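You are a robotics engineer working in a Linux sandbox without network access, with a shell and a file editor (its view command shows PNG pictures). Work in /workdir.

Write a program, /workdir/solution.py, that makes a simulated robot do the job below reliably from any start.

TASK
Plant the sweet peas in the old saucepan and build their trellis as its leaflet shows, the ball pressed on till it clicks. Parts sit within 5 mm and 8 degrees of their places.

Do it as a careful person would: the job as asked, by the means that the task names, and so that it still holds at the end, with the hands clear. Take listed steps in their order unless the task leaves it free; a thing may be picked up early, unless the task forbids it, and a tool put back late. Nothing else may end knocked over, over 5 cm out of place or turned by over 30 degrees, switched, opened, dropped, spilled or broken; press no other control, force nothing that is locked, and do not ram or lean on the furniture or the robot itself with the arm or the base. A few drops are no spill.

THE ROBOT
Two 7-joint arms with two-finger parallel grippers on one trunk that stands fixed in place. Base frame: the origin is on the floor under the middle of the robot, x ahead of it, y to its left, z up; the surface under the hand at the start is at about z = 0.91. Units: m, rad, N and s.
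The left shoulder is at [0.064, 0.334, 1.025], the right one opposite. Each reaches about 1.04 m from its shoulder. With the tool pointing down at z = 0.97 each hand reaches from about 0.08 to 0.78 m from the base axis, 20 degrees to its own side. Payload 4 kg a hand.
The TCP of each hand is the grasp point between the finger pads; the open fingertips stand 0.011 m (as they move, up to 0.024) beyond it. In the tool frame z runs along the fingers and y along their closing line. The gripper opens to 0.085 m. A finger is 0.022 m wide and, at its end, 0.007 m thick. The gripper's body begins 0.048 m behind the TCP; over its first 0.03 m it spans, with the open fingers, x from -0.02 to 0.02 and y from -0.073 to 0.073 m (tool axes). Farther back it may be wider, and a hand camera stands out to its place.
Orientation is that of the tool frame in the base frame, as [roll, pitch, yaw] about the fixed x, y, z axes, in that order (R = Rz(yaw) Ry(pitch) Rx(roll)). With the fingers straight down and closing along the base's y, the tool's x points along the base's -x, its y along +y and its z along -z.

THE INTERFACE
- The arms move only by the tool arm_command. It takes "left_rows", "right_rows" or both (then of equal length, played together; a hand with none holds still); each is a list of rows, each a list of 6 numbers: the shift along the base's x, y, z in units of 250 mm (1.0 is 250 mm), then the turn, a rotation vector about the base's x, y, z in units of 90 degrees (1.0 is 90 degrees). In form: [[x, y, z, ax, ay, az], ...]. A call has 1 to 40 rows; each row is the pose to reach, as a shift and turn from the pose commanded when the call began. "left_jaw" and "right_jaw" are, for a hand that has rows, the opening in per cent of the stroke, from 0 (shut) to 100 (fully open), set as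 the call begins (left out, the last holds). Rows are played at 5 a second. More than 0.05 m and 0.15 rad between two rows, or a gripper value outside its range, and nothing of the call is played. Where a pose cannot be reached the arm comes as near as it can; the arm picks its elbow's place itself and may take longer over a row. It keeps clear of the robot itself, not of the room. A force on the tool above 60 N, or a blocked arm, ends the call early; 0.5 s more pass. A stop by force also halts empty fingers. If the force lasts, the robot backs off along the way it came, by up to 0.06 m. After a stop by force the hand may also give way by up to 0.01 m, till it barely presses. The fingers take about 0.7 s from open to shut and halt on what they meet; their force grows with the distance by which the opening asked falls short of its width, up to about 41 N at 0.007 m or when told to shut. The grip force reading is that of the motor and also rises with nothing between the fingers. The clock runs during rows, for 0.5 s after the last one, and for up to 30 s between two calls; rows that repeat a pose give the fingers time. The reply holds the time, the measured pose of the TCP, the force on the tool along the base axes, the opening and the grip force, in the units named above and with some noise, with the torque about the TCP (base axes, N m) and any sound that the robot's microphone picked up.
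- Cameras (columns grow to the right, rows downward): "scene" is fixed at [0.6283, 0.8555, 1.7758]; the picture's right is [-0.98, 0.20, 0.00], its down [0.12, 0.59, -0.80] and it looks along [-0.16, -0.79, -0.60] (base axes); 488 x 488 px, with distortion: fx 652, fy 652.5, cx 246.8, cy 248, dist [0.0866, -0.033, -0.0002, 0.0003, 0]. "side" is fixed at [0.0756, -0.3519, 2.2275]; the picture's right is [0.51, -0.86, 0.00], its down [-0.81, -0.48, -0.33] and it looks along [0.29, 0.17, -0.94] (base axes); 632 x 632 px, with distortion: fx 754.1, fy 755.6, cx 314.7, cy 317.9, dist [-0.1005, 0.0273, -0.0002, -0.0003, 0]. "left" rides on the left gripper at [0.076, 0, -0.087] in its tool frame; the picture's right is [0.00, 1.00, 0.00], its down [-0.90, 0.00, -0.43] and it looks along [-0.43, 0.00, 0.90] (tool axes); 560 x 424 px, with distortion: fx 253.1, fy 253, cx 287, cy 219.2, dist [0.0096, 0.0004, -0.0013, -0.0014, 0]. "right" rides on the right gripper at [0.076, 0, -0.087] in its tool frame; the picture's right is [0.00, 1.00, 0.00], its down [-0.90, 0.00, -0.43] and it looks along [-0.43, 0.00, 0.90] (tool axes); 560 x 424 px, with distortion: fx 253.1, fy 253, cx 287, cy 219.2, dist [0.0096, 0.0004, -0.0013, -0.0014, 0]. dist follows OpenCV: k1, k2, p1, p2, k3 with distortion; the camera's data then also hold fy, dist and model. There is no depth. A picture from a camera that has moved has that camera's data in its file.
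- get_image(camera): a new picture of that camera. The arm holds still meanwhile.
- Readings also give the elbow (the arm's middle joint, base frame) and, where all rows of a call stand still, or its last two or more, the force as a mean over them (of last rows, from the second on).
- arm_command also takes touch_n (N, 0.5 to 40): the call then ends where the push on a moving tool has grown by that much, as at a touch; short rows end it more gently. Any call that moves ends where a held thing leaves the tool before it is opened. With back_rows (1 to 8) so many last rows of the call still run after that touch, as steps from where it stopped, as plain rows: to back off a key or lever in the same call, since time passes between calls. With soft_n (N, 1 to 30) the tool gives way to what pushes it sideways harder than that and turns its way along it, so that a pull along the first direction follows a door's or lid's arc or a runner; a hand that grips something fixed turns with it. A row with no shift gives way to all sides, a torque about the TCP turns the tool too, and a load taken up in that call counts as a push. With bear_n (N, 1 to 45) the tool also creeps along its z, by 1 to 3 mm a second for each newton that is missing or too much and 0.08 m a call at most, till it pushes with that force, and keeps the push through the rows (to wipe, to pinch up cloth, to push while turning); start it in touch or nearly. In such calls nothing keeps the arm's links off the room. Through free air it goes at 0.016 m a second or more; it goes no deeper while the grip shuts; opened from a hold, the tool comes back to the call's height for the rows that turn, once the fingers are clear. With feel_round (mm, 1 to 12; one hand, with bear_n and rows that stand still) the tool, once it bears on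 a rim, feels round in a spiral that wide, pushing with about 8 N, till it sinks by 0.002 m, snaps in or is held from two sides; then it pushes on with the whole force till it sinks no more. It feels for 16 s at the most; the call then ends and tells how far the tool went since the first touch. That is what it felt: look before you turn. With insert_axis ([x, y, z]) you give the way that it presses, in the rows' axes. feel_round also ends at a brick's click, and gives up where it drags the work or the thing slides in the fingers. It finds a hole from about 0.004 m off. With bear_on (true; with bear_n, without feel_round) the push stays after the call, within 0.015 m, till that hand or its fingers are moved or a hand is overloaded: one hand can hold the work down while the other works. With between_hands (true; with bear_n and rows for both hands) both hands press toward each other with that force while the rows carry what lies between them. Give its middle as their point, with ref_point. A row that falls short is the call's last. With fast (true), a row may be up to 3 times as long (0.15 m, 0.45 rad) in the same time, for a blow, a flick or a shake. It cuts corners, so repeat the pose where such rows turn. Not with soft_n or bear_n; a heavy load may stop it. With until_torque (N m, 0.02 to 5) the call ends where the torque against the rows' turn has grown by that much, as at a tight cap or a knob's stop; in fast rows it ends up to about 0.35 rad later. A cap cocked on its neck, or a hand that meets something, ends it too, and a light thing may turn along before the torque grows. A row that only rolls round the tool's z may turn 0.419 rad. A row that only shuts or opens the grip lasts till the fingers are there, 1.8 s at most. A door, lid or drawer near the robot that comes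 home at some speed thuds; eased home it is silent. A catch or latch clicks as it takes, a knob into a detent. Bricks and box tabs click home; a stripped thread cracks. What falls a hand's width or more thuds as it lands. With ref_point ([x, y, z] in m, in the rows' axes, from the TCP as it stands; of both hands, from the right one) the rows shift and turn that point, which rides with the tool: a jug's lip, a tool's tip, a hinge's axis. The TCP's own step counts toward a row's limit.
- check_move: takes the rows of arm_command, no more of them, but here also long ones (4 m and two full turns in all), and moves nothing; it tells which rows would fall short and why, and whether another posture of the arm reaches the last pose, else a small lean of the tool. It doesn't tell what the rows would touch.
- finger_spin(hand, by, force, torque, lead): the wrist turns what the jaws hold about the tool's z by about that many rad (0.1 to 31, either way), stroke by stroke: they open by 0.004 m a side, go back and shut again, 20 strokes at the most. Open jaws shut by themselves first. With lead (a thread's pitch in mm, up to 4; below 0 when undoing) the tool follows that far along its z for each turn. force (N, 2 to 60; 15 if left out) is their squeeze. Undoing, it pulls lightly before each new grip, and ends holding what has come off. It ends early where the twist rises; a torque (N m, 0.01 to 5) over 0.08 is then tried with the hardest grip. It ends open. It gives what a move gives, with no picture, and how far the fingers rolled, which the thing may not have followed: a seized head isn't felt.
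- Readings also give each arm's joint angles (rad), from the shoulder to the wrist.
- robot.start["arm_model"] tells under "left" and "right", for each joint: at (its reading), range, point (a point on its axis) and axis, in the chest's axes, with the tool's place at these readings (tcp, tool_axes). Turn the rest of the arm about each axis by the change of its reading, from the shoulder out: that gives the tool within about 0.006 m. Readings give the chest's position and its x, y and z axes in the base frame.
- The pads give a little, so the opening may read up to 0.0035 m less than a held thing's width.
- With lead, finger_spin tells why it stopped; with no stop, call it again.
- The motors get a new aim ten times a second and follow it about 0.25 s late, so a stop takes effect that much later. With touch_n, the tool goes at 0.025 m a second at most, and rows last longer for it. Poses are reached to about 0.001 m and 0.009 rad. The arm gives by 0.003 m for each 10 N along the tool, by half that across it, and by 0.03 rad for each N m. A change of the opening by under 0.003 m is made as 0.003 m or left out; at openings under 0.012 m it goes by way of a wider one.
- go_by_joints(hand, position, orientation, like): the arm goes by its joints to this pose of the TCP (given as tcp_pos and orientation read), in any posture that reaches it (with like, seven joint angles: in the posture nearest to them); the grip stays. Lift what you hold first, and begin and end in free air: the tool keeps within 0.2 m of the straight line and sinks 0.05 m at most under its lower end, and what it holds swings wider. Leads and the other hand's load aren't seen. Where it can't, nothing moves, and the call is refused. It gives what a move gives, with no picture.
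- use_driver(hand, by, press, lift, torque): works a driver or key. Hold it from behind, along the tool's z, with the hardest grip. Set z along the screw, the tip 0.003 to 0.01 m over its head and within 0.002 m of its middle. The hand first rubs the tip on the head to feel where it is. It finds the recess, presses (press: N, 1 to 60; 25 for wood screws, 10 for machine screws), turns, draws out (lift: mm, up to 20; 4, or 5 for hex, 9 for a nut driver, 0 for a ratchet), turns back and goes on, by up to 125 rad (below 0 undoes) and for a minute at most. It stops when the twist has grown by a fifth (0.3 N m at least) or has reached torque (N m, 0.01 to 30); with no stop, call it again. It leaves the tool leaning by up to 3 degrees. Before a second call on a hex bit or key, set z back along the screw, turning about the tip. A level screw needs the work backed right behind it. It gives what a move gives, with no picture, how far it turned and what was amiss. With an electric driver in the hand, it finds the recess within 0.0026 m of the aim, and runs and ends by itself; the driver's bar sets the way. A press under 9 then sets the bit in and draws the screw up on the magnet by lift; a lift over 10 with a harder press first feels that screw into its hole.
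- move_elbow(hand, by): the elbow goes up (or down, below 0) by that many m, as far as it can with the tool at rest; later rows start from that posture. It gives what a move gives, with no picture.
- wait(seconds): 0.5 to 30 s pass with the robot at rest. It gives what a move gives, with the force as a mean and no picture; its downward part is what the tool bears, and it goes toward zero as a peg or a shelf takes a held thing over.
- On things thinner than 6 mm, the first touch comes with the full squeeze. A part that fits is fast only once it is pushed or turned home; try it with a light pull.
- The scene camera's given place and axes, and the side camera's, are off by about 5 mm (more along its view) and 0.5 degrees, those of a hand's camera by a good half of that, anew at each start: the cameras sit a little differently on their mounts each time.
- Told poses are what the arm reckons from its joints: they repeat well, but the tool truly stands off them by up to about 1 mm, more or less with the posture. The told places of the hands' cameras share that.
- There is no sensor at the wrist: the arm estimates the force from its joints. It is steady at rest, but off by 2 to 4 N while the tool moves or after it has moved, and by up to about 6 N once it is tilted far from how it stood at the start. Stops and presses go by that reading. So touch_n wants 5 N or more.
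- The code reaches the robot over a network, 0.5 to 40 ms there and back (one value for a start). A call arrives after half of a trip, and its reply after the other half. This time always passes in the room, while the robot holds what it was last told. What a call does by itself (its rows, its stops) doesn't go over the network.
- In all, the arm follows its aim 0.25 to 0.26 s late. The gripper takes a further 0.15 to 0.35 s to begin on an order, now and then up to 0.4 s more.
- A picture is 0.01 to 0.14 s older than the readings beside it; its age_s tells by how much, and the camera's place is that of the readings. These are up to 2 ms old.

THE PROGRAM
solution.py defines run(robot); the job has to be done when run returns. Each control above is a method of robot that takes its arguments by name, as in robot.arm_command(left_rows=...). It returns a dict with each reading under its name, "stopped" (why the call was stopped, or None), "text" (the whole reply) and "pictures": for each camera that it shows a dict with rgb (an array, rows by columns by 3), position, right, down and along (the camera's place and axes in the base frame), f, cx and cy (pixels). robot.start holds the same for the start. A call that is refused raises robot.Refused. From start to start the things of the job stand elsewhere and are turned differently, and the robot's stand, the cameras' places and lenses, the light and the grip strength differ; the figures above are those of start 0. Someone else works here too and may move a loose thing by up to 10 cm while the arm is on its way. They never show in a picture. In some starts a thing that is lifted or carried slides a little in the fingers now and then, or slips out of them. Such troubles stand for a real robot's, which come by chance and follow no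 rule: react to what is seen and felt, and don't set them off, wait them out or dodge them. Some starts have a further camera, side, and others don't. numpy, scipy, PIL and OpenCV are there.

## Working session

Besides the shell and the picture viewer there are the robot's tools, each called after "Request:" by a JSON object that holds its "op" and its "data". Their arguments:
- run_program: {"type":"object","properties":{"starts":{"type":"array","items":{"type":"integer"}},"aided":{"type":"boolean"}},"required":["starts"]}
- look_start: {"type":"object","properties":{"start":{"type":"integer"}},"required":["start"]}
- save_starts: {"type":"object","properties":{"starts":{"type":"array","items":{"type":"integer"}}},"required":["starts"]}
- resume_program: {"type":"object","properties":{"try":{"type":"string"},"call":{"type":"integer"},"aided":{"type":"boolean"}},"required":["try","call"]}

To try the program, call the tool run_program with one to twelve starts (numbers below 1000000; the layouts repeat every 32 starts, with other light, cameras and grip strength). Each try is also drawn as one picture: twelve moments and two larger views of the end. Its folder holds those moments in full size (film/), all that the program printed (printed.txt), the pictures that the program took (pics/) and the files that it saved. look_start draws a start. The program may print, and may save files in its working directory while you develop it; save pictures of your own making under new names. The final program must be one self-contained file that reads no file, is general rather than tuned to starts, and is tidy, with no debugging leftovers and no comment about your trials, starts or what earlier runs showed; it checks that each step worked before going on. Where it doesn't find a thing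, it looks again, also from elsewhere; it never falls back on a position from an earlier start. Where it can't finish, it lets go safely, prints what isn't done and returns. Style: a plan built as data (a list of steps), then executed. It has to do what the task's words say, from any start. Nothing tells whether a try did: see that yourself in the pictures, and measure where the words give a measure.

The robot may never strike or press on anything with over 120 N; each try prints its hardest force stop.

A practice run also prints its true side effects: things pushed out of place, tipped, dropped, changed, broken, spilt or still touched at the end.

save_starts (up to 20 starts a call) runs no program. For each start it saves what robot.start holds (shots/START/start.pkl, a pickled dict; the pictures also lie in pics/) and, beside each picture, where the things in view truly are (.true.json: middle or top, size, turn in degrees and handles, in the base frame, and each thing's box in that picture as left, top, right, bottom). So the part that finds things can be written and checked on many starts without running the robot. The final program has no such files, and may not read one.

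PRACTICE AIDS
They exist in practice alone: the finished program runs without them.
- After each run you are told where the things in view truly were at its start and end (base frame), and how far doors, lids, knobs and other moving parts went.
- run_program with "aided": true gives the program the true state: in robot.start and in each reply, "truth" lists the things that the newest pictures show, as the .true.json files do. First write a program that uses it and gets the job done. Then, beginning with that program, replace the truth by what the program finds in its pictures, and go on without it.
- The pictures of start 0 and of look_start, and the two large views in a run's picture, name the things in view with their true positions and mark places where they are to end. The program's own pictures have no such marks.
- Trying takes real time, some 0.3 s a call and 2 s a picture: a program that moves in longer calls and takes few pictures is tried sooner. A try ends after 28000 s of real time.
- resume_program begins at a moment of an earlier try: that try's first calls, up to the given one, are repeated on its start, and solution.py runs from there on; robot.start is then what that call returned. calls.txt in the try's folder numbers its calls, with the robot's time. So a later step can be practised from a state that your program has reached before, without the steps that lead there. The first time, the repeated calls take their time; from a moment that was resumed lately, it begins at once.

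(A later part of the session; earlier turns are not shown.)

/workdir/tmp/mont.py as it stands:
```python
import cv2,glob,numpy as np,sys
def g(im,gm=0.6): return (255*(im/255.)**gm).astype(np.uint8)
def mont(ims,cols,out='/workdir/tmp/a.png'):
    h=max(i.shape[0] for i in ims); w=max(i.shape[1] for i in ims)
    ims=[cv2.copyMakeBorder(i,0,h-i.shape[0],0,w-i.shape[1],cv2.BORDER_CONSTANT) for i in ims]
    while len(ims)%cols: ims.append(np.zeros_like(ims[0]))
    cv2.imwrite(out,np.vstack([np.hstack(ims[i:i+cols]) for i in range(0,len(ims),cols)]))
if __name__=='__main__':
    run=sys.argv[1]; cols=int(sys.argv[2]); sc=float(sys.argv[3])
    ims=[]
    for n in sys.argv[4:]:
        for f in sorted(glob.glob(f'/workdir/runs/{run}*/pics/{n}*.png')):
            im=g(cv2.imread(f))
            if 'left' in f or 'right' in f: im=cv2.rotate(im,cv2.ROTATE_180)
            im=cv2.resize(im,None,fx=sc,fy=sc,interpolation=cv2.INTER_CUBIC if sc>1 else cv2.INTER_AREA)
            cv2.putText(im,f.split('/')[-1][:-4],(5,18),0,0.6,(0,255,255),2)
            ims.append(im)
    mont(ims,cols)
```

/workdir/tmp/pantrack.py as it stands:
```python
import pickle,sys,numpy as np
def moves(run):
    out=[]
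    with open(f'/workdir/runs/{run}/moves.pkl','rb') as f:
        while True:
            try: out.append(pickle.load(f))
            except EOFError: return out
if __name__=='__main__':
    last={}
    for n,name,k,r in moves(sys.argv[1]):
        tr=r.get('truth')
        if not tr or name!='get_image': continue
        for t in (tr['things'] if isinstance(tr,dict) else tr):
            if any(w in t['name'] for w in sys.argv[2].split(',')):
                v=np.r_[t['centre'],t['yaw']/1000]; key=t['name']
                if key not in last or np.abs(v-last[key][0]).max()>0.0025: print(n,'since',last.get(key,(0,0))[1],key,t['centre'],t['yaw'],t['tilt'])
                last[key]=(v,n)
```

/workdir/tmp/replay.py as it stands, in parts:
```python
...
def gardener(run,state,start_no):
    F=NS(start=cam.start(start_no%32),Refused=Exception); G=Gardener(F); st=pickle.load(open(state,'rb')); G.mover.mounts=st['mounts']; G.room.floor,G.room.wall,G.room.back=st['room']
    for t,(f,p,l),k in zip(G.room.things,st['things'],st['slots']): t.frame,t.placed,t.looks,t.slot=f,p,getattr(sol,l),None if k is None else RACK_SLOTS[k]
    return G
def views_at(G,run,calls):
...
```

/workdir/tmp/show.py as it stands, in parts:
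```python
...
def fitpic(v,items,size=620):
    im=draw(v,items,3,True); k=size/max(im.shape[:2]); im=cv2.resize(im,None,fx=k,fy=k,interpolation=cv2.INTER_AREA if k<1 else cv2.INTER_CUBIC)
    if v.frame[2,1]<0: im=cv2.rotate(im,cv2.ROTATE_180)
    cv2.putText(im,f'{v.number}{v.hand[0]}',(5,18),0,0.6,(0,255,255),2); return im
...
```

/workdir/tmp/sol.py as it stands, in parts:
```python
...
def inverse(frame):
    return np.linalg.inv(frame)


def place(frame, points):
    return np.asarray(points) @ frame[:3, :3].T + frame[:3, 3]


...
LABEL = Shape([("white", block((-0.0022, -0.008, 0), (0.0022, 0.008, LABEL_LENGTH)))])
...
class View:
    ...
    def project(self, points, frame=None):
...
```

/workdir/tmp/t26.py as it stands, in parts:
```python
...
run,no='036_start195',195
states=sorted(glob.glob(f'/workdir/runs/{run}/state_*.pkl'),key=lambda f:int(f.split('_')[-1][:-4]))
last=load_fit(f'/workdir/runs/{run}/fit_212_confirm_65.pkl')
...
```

```bash
cd /workdir; cat src/c_vision.py
```

```text
# ---------------------------------------------------------------- seeing

# colour: (hue, half width of the hues, least saturation)
HUES = {"brown": (28, 13, 0.15), "wood": (28, 7, 0.33), "straw": (44, 10, 0.27), "brass": (46, 8, 0.32),
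        "yellow": (48, 12, 0.42), "green": (108, 30, 0.24), "blue": (217, 20, 0.26)}


def ramp(value, middle, width):
    return np.clip((value - middle) / width + 0.5, 0, 1)


def sample(image, uv, outside=0):
    uv = np.asarray(uv, np.float32)
    return cv2.remap(image, uv[..., 0], uv[..., 1], cv2.INTER_LINEAR, borderValue=outside)


def camera_pose(picture):
    axes = np.array([picture["right"], picture["down"], picture["along"]], float).T
    return pose(picture["position"], Rotation.from_matrix(axes).as_matrix())


class View:
    """One picture, with its camera's pose and the part of it that the robot does not cover."""

    def __init__(self, picture, hand, correction, spheres):
        self.hand = hand
        self.told = camera_pose(picture)
        self.frame = self.told @ correction
        self.focal = np.array([picture["f"], picture.get("fy", picture["f"])])
        self.centre = np.array([picture["cx"], picture["cy"]])
        self.dist = np.asarray(picture.get("dist", np.zeros(5)), float)
        image = cv2.GaussianBlur(np.asarray(picture["rgb"], np.float32), (0, 0), 0.7)
        usable = image[(image.min(2) > 25) & (image.max(2) < 245)]
        self.image = image / np.median(usable / usable.mean(1, keepdims=True), 0)
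        self.hsv = cv2.cvtColor(self.image / 255, cv2.COLOR_RGB2HSV)
        self.maps = {}
        self.free = self.uncovered(spheres)
        self.depth = np.full(self.free.shape, 9.0, np.float32)

    def rays(self, uv):
        """Directions of these pixels in the base frame."""
        lens = np.array([[self.focal[0], 0, self.centre[0]], [0, self.focal[1], self.centre[1]], [0, 0, 1]])
        flat = cv2.undistortPoints(np.reshape(uv, (-1, 1, 2)).astype(float), lens, self.dist)[:, 0]
        return unit(np.c_[flat, np.ones(len(flat))]) @ self.frame[:3, :3].T

    def uncovered(self, spheres):
        height, width = self.image.shape[:2]
        grid = np.stack(np.meshgrid(np.arange(1.5, width, 4), np.arange(1.5, height, 4)), -1)
        towards = spheres[:, :3] - self.frame[:3, 3]
        distance, radius = np.linalg.norm(towards, axis=1), spheres[:, 3] + 0.001
        apart = distance > radius + 0.005
        limit = np.sqrt(distance[apart] ** 2 - radius[apart] ** 2)
        hidden = (self.rays(grid).astype(np.float32) @ towards[apart].T.astype(np.float32) > limit).any(1)
        free = cv2.resize(np.float32(~hidden).reshape(grid.shape[:2]), (width, height))
        return cv2.erode(np.float32(free > 0.5), np.ones((7, 7)), borderValue=0)

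    def project(self, points, frame=None):
        local = place(inverse(self.frame if frame is None else frame), points)
        depth = local[..., 2]
        x, y = np.clip(local[..., :2] / np.maximum(depth, 0.01)[..., None], -2, 2).T
        k1, k2, p1, p2, k3 = self.dist
        r2 = x * x + y * y
        scale = 1 + r2 * (k1 + r2 * (k2 + r2 * k3))
        bent = np.array([x * scale + 2 * p1 * x * y + p2 * (r2 + 2 * x * x),
                         y * scale + p1 * (r2 + 2 * y * y) + 2 * p2 * x * y]).T
        return np.where(depth[..., None] > 0.01, bent * self.focal + self.centre, -999.0), depth

    def colour(self, name):
        """How much each pixel looks like this colour; white and black count relative to their neighbours."""
        if name not in self.maps:
            hue, saturation, value = self.hsv.transpose(2, 0, 1)
            if name == "white":
                result = np.log(self.image.min(2) + 12) / 1.1
            elif name == "black":
                result = -np.log(self.image.mean(2) + 6) / 0.9
            else:
                middle, width, least = HUES[name]
                off = np.abs((hue - middle + 180) % 360 - 180)
                result = ramp(width, off, 0.7 * width) * ramp(saturation, least, 0.2) * ramp(value, 0.06, 0.05)
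            self.maps[name] = result.astype(np.float32)
        return self.maps[name]

    def heed(self, things):
        """Note how far off these things are at each pixel, for they hide what lies behind them."""
        height, width = np.array(self.free.shape) // 3 + 1
        nearest = np.full((height, width), 9.0, np.float32)
        for thing in things:
            uv, depth = self.project(place(thing.frame, thing.shape.cloud))
            u, v = np.floor(uv / 3).astype(int).T
            inside = (u >= 0) & (u < width) & (v >= 0) & (v < height)
            np.minimum.at(nearest, (v[inside], u[inside]), depth[inside])
        self.depth = cv2.resize(cv2.erode(nearest, np.ones((3, 3))), None, fx=3, fy=3, interpolation=cv2.INTER_NEAREST)

    def shows(self, uv, depth):
        return sample(self.free, uv) * (sample(self.depth, uv) > np.asarray(depth) - 0.012)


def outline(shape, frame, view, camera):
    """Points on a shape's outline in a view (in the shape's frame), their outward normals and colours."""
    covered = np.zeros(view.free.shape, np.uint8)
    points, normals, colours = [np.zeros((0, 3))], [np.zeros((0, 2))], []
    for colour, corners in shape.pieces:
        uv, depth = view.project(place(frame, corners), camera)
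        if depth.min() < 0.02:
            continue
        hull = cv2.convexHull(uv.astype(np.float32), returnPoints=False)[:, 0]
        after = np.roll(hull, -1)
        sides = uv[after] - uv[hull]
        lengths = np.linalg.norm(sides, axis=1) + 1e-9
        marks = np.arange(1.0, lengths.sum(), 2.0)
        side = np.searchsorted(np.cumsum(lengths), marks)
        share = ((np.cumsum(lengths)[side] - marks) / lengths[side])[:, None]
        points.append(corners[hull[side]] * share + corners[after[side]] * (1 - share))
        normals.append(sides[side, ::-1] * (1, -1) / lengths[side, None])
        colours += [colour] * len(side)
        cv2.fillConvexPoly(covered, np.round(uv[hull] * 16).astype(np.int32), 255, shift=4)
    points, normals, colours = np.vstack(points), np.vstack(normals), np.array(colours)
    if len(points):
        uv, depth = view.project(place(frame, points), camera)
        keep = (sample(covered, [uv + 2.2 * normals])[0] < 40) & (view.shows([uv], [depth])[0] > 0.9)
        points, normals, colours = points[keep], normals[keep], colours[keep]
    return points, normals, colours


def edges(view, uv, normals, colours, reach):
    """How far along each normal (pixels) the colour really ends, and how clearly."""
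    offsets = np.arange(-reach - 2.5, reach + 2.6, 0.5)
    lines = uv[:, None] + offsets[:, None] * normals[:, None]
    likeness = np.zeros(lines.shape[:2], np.float32)
    for name in set(colours):
        likeness[colours == name] = sample(view.colour(name), lines[colours == name])
    inside = (likeness[:, :-10] + likeness[:, 2:-8]) / 2
    beyond = (likeness[:, 10:] + likeness[:, 8:-2]) / 2
    free = sample(view.free, lines)
    step = np.clip(inside - beyond, 0, 1) * np.minimum(free[:, :-10], free[:, 10:])
    pixels = sample(view.image, lines)
    slope = np.linalg.norm(pixels[:, 4:] - pixels[:, :-4], axis=2)
    before, at, behind = slope[:, 2:-4], slope[:, 3:-3], slope[:, 4:-2]
    peak = (at >= before) & (at > behind)
    score = step * peak * np.sqrt(at) * np.exp(-0.5 * (offsets[5:-5] / reach) ** 2)
    best = np.arange(len(uv)), score.argmax(1)
    bend = np.minimum(before[best] + behind[best] - 2 * at[best], -1e-6)
    found = offsets[5:-5][best[1]] + 0.25 * (before[best] - behind[best]) / bend
    return found, np.where(score[best] > 0, ramp(step[best], 0.25, 0.3), 0)


@dataclass
class Guess:
    """Where a shape is thought to be, how sure that is (shift and turn in a pivot's axes), and how well it fits."""
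    shape: Shape
    frame: np.ndarray
    doubt: tuple
    pivot: np.ndarray = None
    match: list = field(default_factory=list)
    count: list = field(default_factory=list)

    @property
    def quality(self):
        """The best share of the outline that one view confirms."""
        return max([m / max(c, 30) for m, c in zip(self.match, self.count)], default=0.0)

    @property
    def share(self):
        """The share of the outline that all views together confirm."""
        return sum(self.match) / (sum(self.count) + 20)


POSTURE_DOUBT = (0.0006, 0.0006, 0.0006, 0.002, 0.002, 0.002)
MOUNT_DOUBT = (0.004, 0.004, 0.004, 0.008, 0.008, 0.008)
COARSE, FINE = (10, 6, 4, 2.5, 2.5), (4, 4, 2.5)       # how far off (pixels) an edge is looked for, round by round


def fit(guesses, views, reaches=COARSE, calibrate=False):
    """Move the guesses till their outlines lie on the pictures' edges. Returns the cameras' mount corrections."""
    first_view, first_mount = 6 * len(guesses), 6 * (len(guesses) + len(views))
    first_blur = first_mount + 6 * len(HANDS)
    doubt = np.concatenate([g.doubt for g in guesses] + [POSTURE_DOUBT] * len(views)
                           + [np.multiply(MOUNT_DOUBT, 1 if calibrate else 1e-3)] * len(HANDS)
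                           + [[0.3] * (len(guesses) * len(views))])
    state = np.zeros(len(doubt))
    starts = [g.frame for g in guesses]
    pivots = [pose(g.frame[:3, 3]) if g.pivot is None else g.pivot for g in guesses]

    def camera(j):
        mount = first_mount + 6 * HANDS.index(views[j].hand)
        own = first_view + 6 * j
        return views[j].frame @ twist(state[mount:mount + 6] + state[own:own + 6]), own, mount

    for reach in reaches:
        marks = []
        for (i, guess), (j, view) in product(enumerate(guesses), enumerate(views)):
            points, normals, colours = outline(guess.shape, guess.frame, view, camera(j)[0])
            if len(points):
                uv = view.project(place(guess.frame, points), camera(j)[0])[0]
                found, clear = edges(view, uv, normals, colours, reach * guess.shape.rough ** 0.7 // 0.5 * 0.5)
                marks.append((i, j, points, normals, (uv * normals).sum(1) + found, clear))
        for _ in range(4):
            normal, gradient = np.diag(doubt ** -2.0), -state / doubt ** 2
            for guess in guesses:
                guess.match, guess.count = [0.0] * len(views), [0] * len(views)
            for i, j, points, normals, wanted, clear in marks:
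                guess, (frame, own, mount) = guesses[i], camera(j)
                blur = first_blur + i * len(views) + j
                world = place(guess.frame, points)
                local = place(inverse(frame), world)
                miss = wanted - (views[j].project(world, frame)[0] * normals).sum(1) - state[blur]
                pull = normals * views[j].focal / local[:, 2:]
                pull = np.c_[pull, -(pull * local[:, :2]).sum(1) / local[:, 2]]
                pivot = pivots[i] @ pose(state[6 * i:6 * i + 3])
                at_pivot = pull @ frame[:3, :3].T @ pivot[:3, :3]
                rows = np.zeros((len(points), len(state)))
                rows[:, 6 * i:6 * i + 6] = np.c_[at_pivot, np.cross(place(inverse(pivot), world), at_pivot)]
                rows[:, own:own + 6] = rows[:, mount:mount + 6] = -np.c_[pull, np.cross(local, pull)]
                rows[:, blur] = 1
                spread = 0.22 * reach * guess.shape.rough
                weight = clear / (1 + (miss / spread) ** 2) ** 2 / (spread + 0.3) ** 2 / guess.shape.rough
                normal += rows.T @ (rows * weight[:, None])
                gradient += rows.T @ (weight * miss)
                guess.match[j] = float((clear * (np.abs(miss) < 1.2 * guess.shape.rough)).sum())
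                guess.count[j] = len(points)
            state += np.linalg.solve(normal, gradient)
            for i, guess in enumerate(guesses):
                guess.frame = pivots[i] @ twist(state[6 * i:6 * i + 6]) @ inverse(pivots[i]) @ starts[i]
    return {hand: twist(state[first_mount + 6 * k:first_mount + 6 * k + 6]) for k, hand in enumerate(HANDS)}


def probes(shape, frame):
    """Points in a resting shape and just beside it, as (colour, point, weight)."""
    random = np.random.default_rng(1)
    cloud = place(frame, shape.cloud)
    around = cloud[random.integers(len(cloud), size=1500)] + [polar(0.009, a) for a in random.uniform(0, 360, 1500)]
    around = around[cKDTree(cloud[:, :2]).query(around[:, :2])[0] > 0.006]
    result = []
    for colour, pieces in shape.inner.items():
        inner = thin_out(place(frame, np.vstack(pieces)), 0.002)
        outer = around[cKDTree(inner).query(around)[0] < 0.017]
        for points, sign in ((inner, 1), (outer, -1)):
            points = points[random.permutation(len(points))[:70]]
            result += [(colour, point, sign / len(points) / len(shape.inner)) for point in points]
    return result


def search(shape, rests, yaws, views, area, number=4):
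    """The likeliest poses of a shape that rests in one of these ways, as (score, pose), the best first."""
    cell, layer = 0.003, 0.008
    (x0, x1), (y0, y1) = area
    xs, ys = np.arange(x0, x1, cell), np.arange(y0, y1, cell)
    reach = int(max(np.linalg.norm(place(rest, shape.sparse)[:, :2], axis=1).max() for rest in rests) / cell) + 8
    grid = np.stack(np.meshgrid(x0 + cell * np.arange(-reach, len(xs) + reach),
                                y0 + cell * np.arange(-reach, len(ys) + reach), indexing="ij"), -1)
    layers = {}

    def seen_at(colour, level):
        if (colour, level) not in layers:
            total, weight = 0, 0
            for view in views:
                uv, depth = view.project(np.dstack([grid, np.full(grid.shape[:2], level * layer)]))
                likeness = view.colour(colour)
                if colour not in HUES:
                    likeness = np.clip(1.5 * (likeness - cv2.GaussianBlur(likeness, (0, 0), 12)), 0, 0.8)
                free = view.shows(uv, depth)
                total, weight = total + free * sample(likeness, uv), weight + free
            layers[colour, level] = total / np.maximum(weight + 0.3, 1)
        return layers[colour, level]

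    best, choice = np.full((len(xs), len(ys)), -1.0), np.zeros((len(xs), len(ys)), int)
    frames = []
    for rest in rests:
        marks = probes(shape, rest)
        for yaw in yaws:
            score = np.zeros(best.shape, np.float32)
            points = place(turn(Z, yaw), [point for _, point, _ in marks])
            for (colour, _, weight), (x, y, z) in zip(marks, points):
                i, j = reach + round(x / cell), reach + round(y / cell)
                score += weight * seen_at(colour, round(z / layer))[i:i + len(xs), j:j + len(ys)]
            choice[score > best] = len(frames)
            best = np.maximum(best, score)
            frames.append(turn(Z, yaw) @ rest)
    found = []
    for _ in range(number):
        i, j = np.unravel_index(best.argmax(), best.shape)
        found.append((float(best[i, j]), shifted(frames[choice[i, j]], (xs[i], ys[j], 0))))
        best[max(i - 11, 0):i + 12, max(j - 11, 0):j + 12] = -1
    return found


def search_fingers(shape, pads, frame, views, number=3):
    """The likeliest poses of a shape that may have slid or turned between two pads (y is their closing line)."""
    steps = np.arange(-0.024, 0.025, 0.003)
    slides = np.array(list(product(steps, [0], steps))) @ pads[:3, :3].T
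    turned = [pads @ turn(Y, degrees) @ inverse(pads) @ frame for degrees in range(-90, 91, 3)]
    scores, seen = np.zeros((2, len(turned), len(slides)))
    for (k, candidate), view in product(enumerate(turned), views):
        points, normals, colours = (values[::4] for values in outline(shape, candidate, view, view.frame))
        for name in set(colours):
            uv = view.project(place(candidate, points[colours == name]) + slides[:, None])[0]
            inner, outer = uv - 3 * normals[colours == name], uv + 3 * normals[colours == name]
            free = sample(view.free, inner) * sample(view.free, outer)
            step = sample(view.colour(name), inner) - sample(view.colour(name), outer)
            scores[k] += (free * np.clip(step, 0, 0.7)).sum(1)
            seen[k] += free.sum(1)
    scores, found = scores / (seen + 15), []
    for _ in range(number):
        k, best = np.unravel_index(scores.argmax(), scores.shape)
        found.append(shifted(turned[k], slides[best]))
        scores[max(k - 2, 0):k + 3, np.linalg.norm(slides - slides[best], axis=1) < 0.005] = -1
    return found
```

```bash
cd /workdir; cat src/z_dev.py; cat tmp/replay.py; ls runs/048_start352/*state* 2>/dev/null | head -30; cat tmp/extra_trap.py
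```

```text
def angle(a, b):
    return np.degrees(np.arccos(np.clip(unit(a) @ unit(b), -1, 1)))


# ================================================================ DEV ONLY
import pickle, base64, traceback, time
np.set_printoptions(precision=4, suppress=True, linewidth=170)
DEV = {"n": 0, "truth": {}, "G": None, "k": 0}
RESUME = None
_print = print
def print(*a, **k):
    with open("log.txt", "a") as f: _print(*a, **k, file=f)
    if not str(a[0]).startswith((" ", "==", "choose", "wall", "depth", "check", "CRASH")): _print(*a, **k)
def mm(v): return "[" + " ".join(f"{1000*a:.1f}" for a in v[:3]) + ("|" + " ".join(f"{np.degrees(a):.1f}" for a in v[3:]) if len(v) > 3 else "") + "]"
class Spy:
    def __init__(s, r): s.r = r; s.start = r.start; s.Refused = r.Refused; s.last = r.start
    def __getattr__(s, name):
        def f(**k):
            cpu = time.process_time() - DEV.get("cpu", 0); q0 = DEV["G"].mover.posture(k.get("hand", "left")) if DEV["G"] else 0
            try: out = getattr(s.r, name)(**k)
            except s.r.Refused as e:
                print("  REFUSED", DEV["n"], name, e, {a: np.round(b, 3).tolist() for a, b in k.items() if a in ("position", "orientation", "like")}, DEV["G"].mover.posture(k.get("hand", "left"))); raise
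            DEV["n"] += 1; DEV["cpu"] = time.process_time() if "t" in out else DEV.get("cpu", 0); took = out.get("t", DEV.get("t", 0)) - DEV.get("t", 0) - cpu; DEV["t"] = out.get("t", DEV.get("t", 0))
            with open("moves.pkl", "ab") as fh: pickle.dump((DEV["n"], name, k, {a: b for a, b in out.items() if a not in ("pictures", "text", "arm_model")}), fh)
            if name == "get_image":
                if out.get("truth"):
                    tr = out["truth"]; DEV["truth"] = tr["things"] if isinstance(tr, dict) else tr
                return out
            h = k.get("hand") or ("left" if "left_rows" in k else "right")
            extra = " ".join(f"{a.split('_')[-1 if a.endswith('jaw') else 0]}={b:.0f}" for a, b in k.items() if a.endswith("jaw") or a in ("touch_n", "bear_n", "feel_round", "soft_n"))
            note = ""
            if name == "go_by_joints":
                e = np.abs(np.array(out[h + "_joint angles"]) - k["like"]).max(); note = f"qerr {e:.2f}" if e > 0.2 else ""
                extra_t = took - 0.7 - 2.89 * np.abs(np.array(out[h + "_joint angles"]) - q0).max()
                if extra_t > 0.7: note += f" SLOW {extra_t:.1f} cpu {cpu:.1f}"
            low = out["text"].lower()
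            snd = [l for l in out["text"].splitlines() if any(w in l.lower() for w in ("sound", "click", "thud", "felt", "heard"))]
            if extra or out["stopped"] or note or snd or np.abs(out[h + "_wrist_force"]).max() > 8:
                print(f"  #{DEV['n']} t{out['t']:.0f} {h[0]} {name[:3]} {extra} p{np.array(out[h+'_tcp_pos'])} F{np.round(out[h+'_wrist_force'],1)} w{out[h+'_width']:.4f} g{out[h+'_grip_force']:.0f}", (out["stopped"] or "").split(";")[0].replace("the force on the tool changed by as much as was asked", "TOUCH"), note, *snd)
            return out
        return f
def draw(view, items, sc=3):
    im = (255 * (np.clip(view.image, 0, 255) / 255) ** 0.6).astype(np.uint8)[:, :, ::-1].copy(); im[view.free < 0.5] //= 2
    im = cv2.resize(im, None, fx=sc, fy=sc, interpolation=cv2.INTER_CUBIC); allp = []
    for shape, frame in items:
        pts, nr, col = outline(shape, frame, view, view.frame)
        if not len(pts): continue
        uv = view.project(place(frame, pts))[0]; f, c = edges(view, uv, nr, col, 2.5 * shape.rough // 0.5 * 0.5); allp.append(uv)
        for p, ff, cc in zip(uv, f, c):
            cv2.circle(im, tuple(np.round(((p + 0.5) * sc - 0.5) * 16).astype(int)), 10, (0, 255, 0) if cc > 0.5 and abs(ff) < 1.2 * shape.rough else (0, 0, 255), -1, cv2.LINE_AA, 4)
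    if allp:
        a = np.vstack(allp); lo = np.maximum((a.min(0) - 30) * sc, 0).astype(int); hi = ((a.max(0) + 30) * sc).astype(int); im = im[lo[1]:hi[1], lo[0]:hi[0]]
    if view.frame[2, 1] > 0: im = cv2.rotate(im, cv2.ROTATE_180)
    return im
SHAPES = {k: v for k, v in list(globals().items()) if isinstance(v, Shape)}
def shape_name(s): return next((k for k, v in SHAPES.items() if v is s), "?")
_fit = fit
def fit(guesses, views, *a, **k):
    before = [(shape_name(g.shape), g.frame, g.doubt, g.pivot) for g in guesses]
    out = _fit(guesses, views, *a, **k)
    who = traceback.extract_stack()[-2].name
    if who == "measure" and not a:
        if guesses: print("  mates", "; ".join(mm(difference(f, g.frame)) for (n, f, _, _), g in zip(before, guesses)))
        return out
    if (who == "find_at" or not who.startswith("find") or (who == "find_turn" and 0)) and not (who == "confirm" and len(views) > 3):
        tag = f"{DEV['n']:03d}_{who}_{DEV['k']}"; DEV["k"] += 1
        if len(views) < 5: print(f"  fit {tag}:", "; ".join(f"{n} {mm(difference(f, g.frame))} " + ",".join(f"{m:.0f}/{c}" for m, c in zip(g.match, g.count)) for (n, f, _, _), g in zip(before, guesses)))
        pickle.dump({"before": before, "after": [g.frame for g in guesses], "views": [(v.number, v.hand, v.frame, np.packbits(v.free > 0.5)) for v in views],
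                     "things": [(t.name, shape_name(t.shape), t.frame) for t in DEV["G"].room.things]}, open(f"fit_{tag}.pkl", "wb"))
    return out
_view = Mover.view
def view(s, hand):
    v = _view(s, hand); DEV["pic"] = DEV.get("pic", 0) + 1; v.number = DEV["pic"]; return v
Mover.view = view
KEY = {"saucepan": "saucepan", "rack": "rack", "cane": "beaded", "label": "label", "blue": "blue", "white": "white", "dome": "dome", "ball": "ball", "seedling": "seedling"}
def versus(t):
    c = [x for x in DEV["truth"] if KEY[t.name.split()[0]] in x["name"]]
    if not c or t.frame is None: return f"{t.name}: -"
    pts = place(t.frame, t.shape.cloud); mid = (pts.min(0) + pts.max(0)) / 2
    x = min(c, key=lambda x: np.linalg.norm(np.array(x["centre"]) - mid))
    return f"{t.name}: err{mm(np.r_[mid[:2] - x['centre'][:2], pts[:, 2].min() - x['foot_top_z'][0]])} true z{x['foot_top_z']} tilt {x['tilt']} yaw {x['yaw']} (mine {heading(t.frame[:3, 0]) - 90:.1f})"
def state(G):
    return {"things": [(t.frame, t.placed, shape_name(t.looks)) for t in G.room.things], "slots": [next((k for k, x in enumerate(RACK_SLOTS) if x is t.slot), None) for t in G.room.things], "held": G.held and (G.room.things.index(G.held.part), G.held.hand, G.held.in_tool, G.held.width, next((k for k, x in enumerate(RACK_SLOTS) if x is G.held.slot), None)), "mounts": G.mover.mounts, "room": (G.room.floor, G.room.wall, G.room.back), "n": DEV["n"]}
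def wrap(cls, name, after):
    old = getattr(cls, name)
    def new(s, *a, **k):
        out = old(s, *a, **k); after(s, a, out); return out
    setattr(cls, name, new)
def saved(G, label):
    pickle.dump(state(G), open(f"state_{DEV['n']}.pkl", "wb")); print(f"== {label} done at call {DEV['n']} t {G.mover.readings['t']:.0f} cpu {time.process_time():.0f}")
def after_survey(s, a, out):
    print("wall", s.room.wall, "back", s.room.back, "mounts", {h: mm(difference(np.eye(4), m)) for h, m in s.mover.mounts.items()})
    if DEV["truth"]:
        for t in s.room.things: print("  ", versus(t))
    saved(DEV["G"], "survey")
wrap(Eyes, "survey", after_survey)
def after_choose(s, a, out):
    tz = out[3].tool[:3, :3]; print(f"choose {out[0].name} {out[2]} aside {out[1]} leeway {s.room.leeway} w {out[3].width} tilt {angle(tz[:, 2], -Z):.0f} az {heading(tz[:, 2]):.0f} above {int(tz[2, 0] > 0)} at {out[0].frame[:3, 3]}")
wrap(Gardener, "choose", after_choose)
def after_put(s, a, out):
    if DEV["truth"]: print("  ", out, versus(a[1]))
    saved(s, a[1].name)
def after_measure(s, a, out):
    h = s.held; t = Thing(h.part.name, h.part.shape, 0, [], frame=s.mover.tool(h.hand) @ out[0])
    if DEV["truth"]: print(f"  grip #{DEV['n']} moved {1000 * np.linalg.norm(place(out[0], t.shape.sparse) - place(h.in_tool, t.shape.sparse), axis=1).max():.1f} mytilt {angle(t.frame[:3, 2], Z):.0f}", versus(t))
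wrap(Gardener, "measure", after_measure)
wrap(Gardener, "check", after_put)
def dump(tag):
    G = DEV["G"]; st = state(G); st["readings"] = {k: v for k, v in G.mover.readings.items() if k not in ("pictures", "truth")}
    st["start"] = {k: v for k, v in G.mover.robot.start.items() if k not in ("pictures", "truth")}; st["loads"] = G.mover.loads; st["path"] = DEV.get("path"); st["leeway"] = G.room.leeway; st["extra"] = {k: v for k, v in vars(G).items() if isinstance(v, (float, np.ndarray))}
    pickle.dump(st, open(f"dump_{tag}.pkl", "wb"))
def after_path(s, a, out):
    DEV["path"] = a
    if out is None: print("  no path", a[0], DEV["n"]); dump(f"path{DEV['n']}")
wrap(Mover, "path", after_path)
_init = Gardener.__init__
def init(s, robot):
    _init(s, robot); DEV["G"] = s
    if RESUME:
        st = pickle.loads(base64.b64decode(RESUME)); DEV["n"] = st["n"]; s.mover.mounts = st["mounts"]; s.room.floor, s.room.wall, s.room.back = st["room"]
        for t, (f, p, l) in zip(s.room.things, st["things"]): t.frame, t.placed, t.looks = f, p, SHAPES[l]
        for t, k in zip(s.room.things, st["slots"]): t.slot = None if k is None else RACK_SLOTS[k]
        if st["held"]: s.held = Held(s.room.things[st["held"][0]], *st["held"][1:4], None if st["held"][4] is None else RACK_SLOTS[st["held"][4]], False); s.mover.take_load(s.held.hand, load_spheres(s.held.part.shape, s.held.in_tool))
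        s.steps = s.steps[sum(t.placed for t in s.room.things):]; s.eyes.survey = lambda: None
        if "left_tcp_pos" not in robot.start or "arm_model" not in robot.start: print("resume keys", list(robot.start))
Gardener.__init__ = init
_run = run
def run(robot):
    try: _run(Spy(robot))
    except Exception as e: print("CRASH", repr(e), [f"{f.name}:{f.lineno}" for f in traceback.extract_tb(e.__traceback__)]); dump("crash")
"""rebuild a Gardener and views of a logged run"""
from show import *
from pantrack import moves
def gardener(run,state,start_no):
    F=NS(start=cam.start(start_no%32),Refused=Exception); G=Gardener(F); st=pickle.load(open(state,'rb')); G.mover.mounts=st['mounts']; G.room.floor,G.room.wall,G.room.back=st['room']
    for t,(f,p,l),k in zip(G.room.things,st['things'],st['slots']): t.frame,t.placed,t.looks,t.slot=f,p,getattr(sol,l),None if k is None else RACK_SLOTS[k]
    return G
def views_at(G,run,calls):
    out=[]; k=0
    for n,name,a,r in moves(run):
        if name!='get_image': G.mover.readings=r; continue
        k+=1
        if n in calls:
            h=a['camera']; v=View(cam.load(pic_file('/workdir/runs/'+run,k,h)[0]),h,G.mover.mounts[h],np.vstack([G.mover.body(x) for x in HANDS])); v.number=n; out.append(v)
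    return out
runs/048_start352/state_116.pkl
runs/048_start352/state_146.pkl
runs/048_start352/state_197.pkl
runs/048_start352/state_52.pkl
runs/048_start352/state_83.pkl
_routes = Mover.routes
def routes(s, hand, tools, margin=0.0):
    r, room = _routes(s, hand, tools, margin)
    if len(r):
        st = s.arms[hand].steadiness(r.reshape(-1, 7)).reshape(r.shape[:2]).min(1); r, room = r[st > 0], np.minimum(room, st)[st > 0]
    return r, room
Mover.routes = routes
```

```bash
cd /workdir; cat src/f_mover.py
```

```text
# ---------------------------------------------------------------- moving

STROKE = 0.085
CAMERA = np.array([0.076, 0, -0.087])
LEVERS = np.array([0.7, 0.8, 0.55, 0.6, 0.3, 0.33, 0.12])    # how far each joint swings the hand, per rad
MARGIN = 0.01                                                # kept to spare on free paths
HAND_BULK = np.array([(0, 0, z, 0.046, 0.008) for z in (-0.12, -0.17, -0.22, -0.27)]
                     + [(0, y, z, r, 0.008) for z, r in ((-0.065, 0.04), (-0.012, 0.034)) for y in (-0.036, 0.036)]
                     + [(0.072, 0, -0.1, 0.034, 0.008), (0.055, 0, -0.155, 0.052, 0.008)])
NO_LOAD = np.zeros((0, 5))


def other(hand):
    return HANDS[hand == "left"]


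def travel(a, b):
    return np.linalg.norm((a - b) * (LEVERS + 0.2), axis=-1)


def load_spheres(shape, in_tool):
    points = place(in_tool, shape.sparse)
    return np.c_[points, np.full((len(points), 2), (0.004, 0.006))]


def along(tools, spacing):
    """Tool poses on the straight ways between these, no farther apart than the spacing."""
    result = [tools[0]]
    for a, b in zip(tools, tools[1:]):
        count = int(np.linalg.norm(difference(a, b) * (1, 1, 1, 0.2, 0.2, 0.2)) / spacing) + 1
        result += [between(a, b, (k + 1) / count) for k in range(count)]
    return np.array(result)


class Pathfinder:
    """Grows two trees of free ways in joint space till they meet, then straightens the path."""

    def __init__(self, arm, allowed, random):
        self.arm, self.allowed, self.random = arm, allowed, random

    @staticmethod
    def steps(a, b):
        return np.linspace(a, b, int(np.abs(b - a) @ LEVERS / 0.025) + 2)[1:]

    def free(self, a, b):
        postures = self.steps(a, b)
        return all(self.allowed(postures[k::4]).all() for k in (1, 3, 0, 2) if k < len(postures))

    def extend(self, tree, aim, branch=None):
        """Grow a branch (the nearest, if none is given) toward an aim; returns it, or None if it is stuck."""
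        branch = branch or tree[travel(np.array([b[-1] for b in tree]), aim).argmin()]
        postures = self.steps(branch[-1], aim)
        for first in range(0, len(postures), 6):
            good = self.allowed(postures[first:first + 6])
            if not good.all():
                postures = postures[:int(0.75 * (first + good.argmin()))]
                break
        if len(postures):
            tree.append(branch + [postures[-1]])
            return tree[-1]
        return None

    def sprout(self, end):
        """A tree that begins with the straight ways out of a tight spot."""
        tree, tool = [[end]], self.arm.forward(end[None])[0][0]
        for way in (Z, -tool[:3, 2], Z - tool[:3, 2], Z - X, Z + Y - X):
            branch = [end]
            for distance in (0.03, 0.07, 0.12, 0.18, 0.25):
                (aim,), (reached,) = self.arm.follow(branch[-1][None], shifted(tool, distance * unit(way)))
                branch = reached and self.arm.slack(aim) > 0.04 and self.extend(tree, aim, branch)
                if not branch or (branch[-1] != aim).any():
                    break
        return tree

    def between(self, start, goal):
        if self.free(start, goal):
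            return [start, goal]
        trees = [self.sprout(start), self.sprout(goal)]
        for attempt in range(500):
            tree, facing = trees[attempt % 2], trees[1 - attempt % 2]
            near = tree[self.random.integers(len(tree))][-1]
            near = near + self.random.random() ** 2 * (facing[0][0] - near)
            aim = near + self.random.normal(0, self.random.uniform(0.05, 0.3 + attempt / 500), 7) * (1 - LEVERS / 2)
            branch = self.extend(tree, np.clip(aim, self.arm.low + 0.06, self.arm.high - 0.06))
            answer = branch and self.extend(facing, branch[-1])
            if answer and (answer[-1] == branch[-1]).all():
                path = branch + answer[-2::-1]
                return self.straighten(path[::-1] if attempt % 2 else path)
        return None

    def straighten(self, path):
        for _ in range(3):
            short = [0]
            while short[-1] < len(path) - 1:
                short.append(next(k for k in range(len(path) - 1, short[-1], -1)
                                  if k == short[-1] + 1 or self.free(path[short[-1]], path[k])))
            path = [path[k] for k in short]
            for k in range(1, len(path) - 1):
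                legs = travel(np.array(path[k - 1:k + 1]), np.array(path[k:k + 2]))
                straight = path[k - 1] + legs[0] / legs.sum() * (path[k + 1] - path[k - 1])
                for share in [0.5, 0.25] + [0.7 * joint for joint in np.eye(7)]:
                    nearer = path[k] + share * (straight - path[k])
                    worthwhile = travel(nearer, path[k]) > 0.04
                    if worthwhile and self.free(path[k - 1], nearer) and self.free(nearer, path[k + 1]):
                        path[k] = nearer
        return path


class Mover:
    """The robot's readings, cameras and moves."""

    def __init__(self, robot, room):
        self.robot, self.room, self.readings = robot, room, robot.start
        self.arms = {hand: Arm(robot.start, hand) for hand in HANDS}
        self.mounts = {hand: np.eye(4) for hand in HANDS}
        self.loads = {hand: NO_LOAD for hand in HANDS}
        self.least_widths = {hand: 0.0 for hand in HANDS}
        self.snapped = False
        self.random = np.random.default_rng(0)

    def tool(self, hand):
        rotation = Rotation.from_euler("xyz", self.readings[hand + "_orientation"]).as_matrix()
        return pose(self.readings[hand + "_tcp_pos"], rotation)

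    def posture(self, hand):
        return np.array(self.readings[hand + "_joint angles"])

    def width(self, hand):
        return float(np.clip(self.readings[hand + "_width"], 0, STROKE))

    def body(self, hand):
        return self.arms[hand].spheres(self.posture(hand)[None], hand_spheres(self.width(hand)))[0]

    def bulk(self, hand, postures=None):
        """The arm as a few large spheres, now or in each of these postures."""
        postures = self.posture(hand)[None] if postures is None else postures
        return self.arms[hand].spheres(postures, np.vstack([HAND_BULK, self.loads[hand][::6] + (0, 0, 0, 0.01, 0)]))

    def view(self, hand):
        picture = self.robot.get_image(camera=hand)["pictures"][hand]
        return View(picture, hand, self.mounts[hand], np.vstack([self.body(h) for h in HANDS]))

    def take_load(self, hand, spheres):
        self.loads[hand] = spheres
        self.least_widths[hand] = self.width(hand) - 0.006 if len(spheres) else 0.0

    def call(self, control, **arguments):
        """Use a control of the robot; returns why it was stopped, if it was."""
        try:
            self.readings = getattr(self.robot, control)(**arguments)
        except self.robot.Refused as refusal:
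            raise NoRoom(f"the robot refused a move: {refusal}") from refusal
        self.snapped |= bool(re.search("heard:.*(snap|click)", self.readings["text"]))
        for hand in HANDS:
            if len(self.loads[hand]) and ("left the tool" in (self.readings["stopped"] or "")
                                          or self.width(hand) < self.least_widths[hand]):
                self.take_load(hand, NO_LOAD)
                raise Slipped(f"the part slipped out of the {hand} hand")
        return self.readings["stopped"]

    def jaw(self, hand, width):
        opening = float(np.clip(100 * width / STROKE, 0, 100))
        return self.call("arm_command", **{hand + "_rows": [[0.0] * 6], hand + "_jaw": opening})

    def line(self, hand, goal, speed=0.1, **options):
        """Move straight; returns why the move was stopped, if it was."""
        step = difference(self.tool(hand), goal)
        count = int(min(max(np.linalg.norm(step[:3]) / (0.2 * speed), np.linalg.norm(step[3:]) / 0.1), 39)) + 1
        rows = np.outer(np.arange(1, count + 1) / count, step / np.repeat([0.25, np.pi / 2], 3))
        return self.call("arm_command", **{hand + "_rows": rows.tolist()}, **options)

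    def feel(self, hand, goal, speed, force=6):
        """Go to a pose unless something bears against it, through a passing rub; returns the way that is left."""
        left = np.inf
        for _ in range(6):
            touched = self.line(hand, goal, speed, touch_n=force)
            left, before = np.linalg.norm(difference(self.tool(hand), goal)[:3]), left
            if not touched:
                return 0.0
            if left < 0.002 or left > before - 0.001:
                break
        return left

    def rise(self, hand, height):
        """Go straight up toward a height, as far as the arm and the room allow."""
        arm, start, posture = self.arms[hand], self.tool(hand), self.posture(hand)[None]
        at_tool = np.vstack([hand_spheres(self.width(hand)), self.loads[hand]])
        others, goal = np.vstack([self.bulk(other(hand))[0], MAST]), start

        def spare(q):
            return np.r_[self.room.gap(arm.spheres(q, at_tool)), apart(self.bulk(hand, q), others), arm.steadiness(q)]

        least = np.minimum(spare(posture), 0) - 0.002
        while goal[2, 3] < height:
            posture, (reached,) = arm.follow(posture, shifted(goal, 0.01 * Z))
            if not reached or arm.slack(posture) < 0.03 or (spare(posture) < least).any():
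                break
            goal = shifted(goal, 0.01 * Z)
        if goal is not start:
            self.line(hand, goal)

    def routes(self, hand, tools, margin=0.0):
        """Arm postures along straight moves through these tool poses: (postures, room to spare)."""
        arm = self.arms[hand]
        tools = along(tools, 0.04)
        route = arm.postures(tools[0])[:, None]
        if apart(carry(tools, HAND_BULK), arm.column[:4]).min() < margin:
            route = route[:0]
        for tool in tools[1:]:
            if len(route):
                q, reached = arm.follow(route[:, -1], tool)
                route = np.concatenate([route, q[:, None]], 1)[reached & (arm.slack(q) > 0.05)]
        if not len(route):
            return route, np.zeros(0)
        links = arm.link_spheres(arm.forward(route.reshape(-1, 7))[1])
        fixed = np.vstack([MAST, self.arms[other(hand)].column])
        spare = np.minimum(self.room.gap(links), apart(links, fixed)).reshape(route.shape[:2]).min(1)
        ease = np.minimum(0.15 * arm.slack(route), 0.1 * np.abs(route[..., 5])).min(1)    # a straight wrist is unsteady
        return route[spare > margin], np.minimum(spare, ease)[spare > margin]

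    def path(self, hand, goal):
        """Postures from here to a goal, with free and straight ways between them in joint space."""
        arm, load = self.arms[hand], self.loads[hand]
        at_tool = np.vstack([hand_spheres(self.width(hand)), load])
        others = np.vstack([self.bulk(other(hand))[0], MAST])

        def spare(postures):
            """Room to the things and the robot; the hand stays off the table, and a load low over it."""
            spheres, bulk = arm.spheres(postures, at_tool), self.bulk(hand, postures)
            robot = np.minimum(apart(bulk, others), apart(bulk[:, len(arm.LINKS):], arm.column[:4]))
            lowest = (spheres[..., 2] - spheres[..., 3])[:, len(arm.LINKS):].min(1)
            x, _, z = spheres[:, -len(load):, :3].mean(1).T
            return np.c_[self.room.gap(spheres), robot, arm.steadiness(postures) + unsteady, lowest - TABLE - 0.07,
                         np.minimum(x - front, TABLE + 0.52 - z) if len(load) else np.ones(len(x))]

        def allowed(postures):
            """Near an end that is itself tight, less room is asked for."""
            gained = widening * np.abs(postures[:, None] - ends) @ LEVERS
            return (spare(postures) > np.minimum((at_ends + gained[..., None]).min(1), MARGIN)).all(1)

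        ends = np.array([self.posture(hand), goal])
        for widening, inset, unsteady in ((0.06, 0.06, 0), (0.06, 0.06, 1), (0.02, 0.02, 1), (0.008, -0.06, 1)):
            front = self.room.back - TABLE_DEPTH + inset
            at_ends = spare(ends) - (0.002, 0.002, 0.002, 0.01, 0.02)
            path = Pathfinder(arm, allowed, self.random).between(*ends)
            if path:
                return path
        return None

    def swing(self, hand, start, goal):
        """Go by the joints, in nearly straight pieces: round a long bend the robot would choose a way of its own."""
        postures, largest = np.linspace(start, goal, 5), np.abs(goal - start).max()
        if largest < 0.003:
            return
        tools = self.arms[hand].forward(postures)[0]
        straight = carry(between(tools[0], tools[-1], 0.5)[None], HAND_BULK)
        bend = np.linalg.norm(carry(tools[2:3], HAND_BULK) - straight, axis=2).max()
        if bend < 0.008 + max(self.room.gap(self.bulk(hand, postures)).min(), 0) / 2 and largest < 0.8:
            with warnings.catch_warnings():
                warnings.filterwarnings("ignore", "Gimbal lock")
                orientation = Rotation.from_matrix(tools[-1, :3, :3]).as_euler("xyz").tolist()
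            try:
                stopped = self.call("go_by_joints", hand=hand, position=tools[-1, :3, 3].tolist(),
                                    orientation=orientation, like=goal.tolist())
            except NoRoom:
                stopped = largest < 0.15 and self.line(hand, tools[-1])
            if stopped:
                raise Trouble(f"the {hand} arm was {stopped}")
            if largest < 0.15 or np.abs(difference(self.tool(hand), tools[-1])).max() < 0.03:
                return
        halts = start + np.outer((0.5, 0.4, 0.6, 0.3, 0.7), goal - start)
        halt = halts[np.minimum(self.arms[hand].steadiness(halts), MARGIN).argmax()]
        self.swing(hand, start, halt)
        self.swing(hand, halt, goal)

    def go(self, hand, route, may_ask=True, lookout=lambda: None):
        """Go to the first posture of a route, with a lookout before each leg; the other arm makes way for all of it."""
        sweep = np.vstack(self.bulk(hand, route))
        if apart(self.bulk(other(hand)), sweep) < MARGIN and may_ask:
            self.make_way(other(hand), sweep)
        path = self.path(hand, route[0])
        if path is None and may_ask:
            self.make_way(other(hand), np.vstack(self.bulk(hand, np.linspace(self.posture(hand), route[0], 6))))
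            path = self.path(hand, route[0])
        if path is None:
            raise NoRoom(f"no free way for the {hand} arm")
        for start, goal in zip(path, path[1:]):
            lookout()
            self.swing(hand, start, goal)

    def take_up(self, hand, options, sweep=NO_LOAD, may_ask=False):
        """Go to one of these (cost, tool pose), the cheapest with the way there counted in."""
        at_tool = np.vstack([hand_spheres(self.width(hand)), self.loads[hand]])
        others = np.vstack([MAST, sweep] + ([] if may_ask else [self.bulk(other(hand))[0]]))
        found, count = [], 0
        for cost, tool in options:
            if apart(carry(tool[None], HAND_BULK), others) > MARGIN \
                    and self.room.gap(carry(tool[None], at_tool)) > 1.5 * MARGIN:
                routes, spare = self.routes(hand, [tool], MARGIN)
                if len(routes):
                    clear = np.minimum(apart(self.bulk(hand, routes[:, 0]), others),
                                       self.arms[hand].steadiness(routes[:, 0]) + MARGIN / 2)
                    costs = cost + travel(routes[:, 0], self.posture(hand)) - 20 * np.minimum(spare, clear)
                    if clear.max() > 1.5 * MARGIN:
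                        best = np.where(clear > 1.5 * MARGIN, costs, np.inf).argmin()
                        found.append((costs[best], routes[best]))
                        count += 1
            if count == 40:
                break
        for _, route in sorted(found, key=lambda option: option[0])[:3]:
            try:
                return self.go(hand, route, may_ask)
            except NoRoom:
                continue
        raise NoRoom(f"no free place for the {hand} hand")

    def make_way(self, hand, sweep):
        side, here = SIDES[hand], self.tool(hand)
        tools = [shifted(pointing(azimuth, tilt, above), (x, side * y, z)) for x, y, z, azimuth, tilt, above
                 in product((0.24, 0.33), (0.2, 0.3, 0.4), np.arange(1.12, 1.7, 0.12), (-40, 0, 40), (15, 60), (0, 1))]
        tools += [shifted(here, (-x, side * y, z)) for x, y, z in product((0, 0.06, 0.12), repeat=3)]
        options = [(np.linalg.norm(difference(here, tool) * (2, 2, 2, 0.5, 0.5, 0.5)), tool) for tool in tools]
        options.sort(key=lambda option: option[0])
        try:
            self.take_up(hand, options, sweep + (0, 0, 0, 0.03, 0))
        except NoRoom:
            self.take_up(hand, options, sweep)

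    def rise_clear(self, hand):
        """Lift a hand above all that may stand on the table, with a free choice of the arm's posture."""
        tool = self.tool(hand)
        rises = [(x, SIDES[hand] * y, max(self.room.floor + 0.05 - tool[2, 3], 0))
                 for x, y in product((0, -0.03, 0.03), repeat=2)]
        self.take_up(hand, [(20 * np.hypot(*rise[:2]), shifted(tool @ turn(Y, -tilt), rise))
                            for rise, tilt in product(rises, (20, 35))], may_ask=True)

    def park(self, hand):
        """Take a hand well clear of everything."""
        things = [np.c_[place(t.frame, t.shape.sparse[::10]), np.full((len(t.shape.sparse[::10]), 2), (0.05, 0))]
                  for t in self.room.things if t.frame is not None]
        if things and apart(self.bulk(hand), np.vstack(things)) < 0:
            self.make_way(hand, np.vstack(things))

    def watch(self, hand, points, distance, dislike, ignore=()):
        """A list with a view of these points, by the other hand if this one is full; empty if it can't get there."""
        hand = other(hand) if len(self.loads[hand]) else hand
        try:
            self.aim_camera(hand, points, distance, dislike, ignore=ignore, may_ask=not len(self.loads[other(hand)]))
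        except Slipped:
            raise
        except Trouble as trouble:
            print(f"One look is left out: {trouble}.")
            return []
        return [self.view(hand)]

    def aim_camera(self, hand, points, distance, dislike, sweep=NO_LOAD, ignore=(), may_ask=False):
        """Turn a camera on these points from a direction that is little disliked and that nothing blocks."""
        points = np.reshape(points, (-1, 3))
        middle = (points.min(0) + points.max(0)) / 2
        blocking = self.bulk(other(hand))[0, :0 if may_ask else None] if sweep is NO_LOAD else self.body(other(hand))
        here = self.tool(hand)
        options = []
        for azimuth, elevation, farther in product(range(0, 360, 15), (10, 25, 40, 55, 70), (1, 1.3, 1.7)):
            toward = polar(np.cos(np.radians(elevation)), azimuth, np.sin(np.radians(elevation)))
            eye = middle + farther * distance * toward
            if np.linalg.norm(eye - self.arms[hand].shoulder) > 0.9 or dislike(azimuth, elevation) > 10:
                continue
            hidden = 1 - self.room.in_sight(eye, points, np.vstack([blocking, MAST]), ignore).mean()
            for roll in range(0, 360, 90):
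                tool = pointing(azimuth + 180, 90 - elevation, False) @ turn(Z, roll) @ turn(Y, 10)
                tool = shifted(tool, eye - place(tool, CAMERA))
                cost = dislike(azimuth, elevation) + 8 * hidden + 3 * (farther - 1)
                options.append((cost + 0.3 * np.linalg.norm(difference(here, tool)[3:]), tool))
        self.take_up(hand, sorted(options, key=lambda option: option[0]), sweep, may_ask)
```

```bash
cd /workdir/tmp; cat > lf.py <<'EOF'
from replay import *
import mont
ims=[]
for run,no in (('048_start320',320),('048_start329',329)):
    sts=sorted(glob.glob(f'/workdir/runs/{run}/state_*.pkl'),key=lambda s:int(s.split('_')[-1][:-4]))
    G=gardener(run,sts[5],no); lab=[t for t in G.room.things if t.shape is LABEL][0]
    n0=int(sts[4].split('_')[-1][:-4])
    V=views_at(G,run,range(n0-8,n0+200))
    got={1:[],-1:[]}
    for v in V:
        c=place(inverse(lab.frame),v.frame[:3,3]); d=np.linalg.norm(c)
        uv,dep=v.project(place(lab.frame,[(0,0,0.07)]))
        if 40<uv[0,0]<520 and 40<uv[0,1]<380 and abs(c[0])/d>0.4: got[int(np.sign(c[0]))].append((d,v))
    for s in (1,-1):
        for d,v in sorted(got[s],key=lambda x:x[0])[:2]:
            im=fitpic(v,[(LABEL,lab.frame)],400); cv2.putText(im,f'side{s}',(5,40),0,0.6,(0,255,255),2); ims.append(im)
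mont.mont(ims,4)
EOF
python3 lf.py
```

```text
(no output)
```

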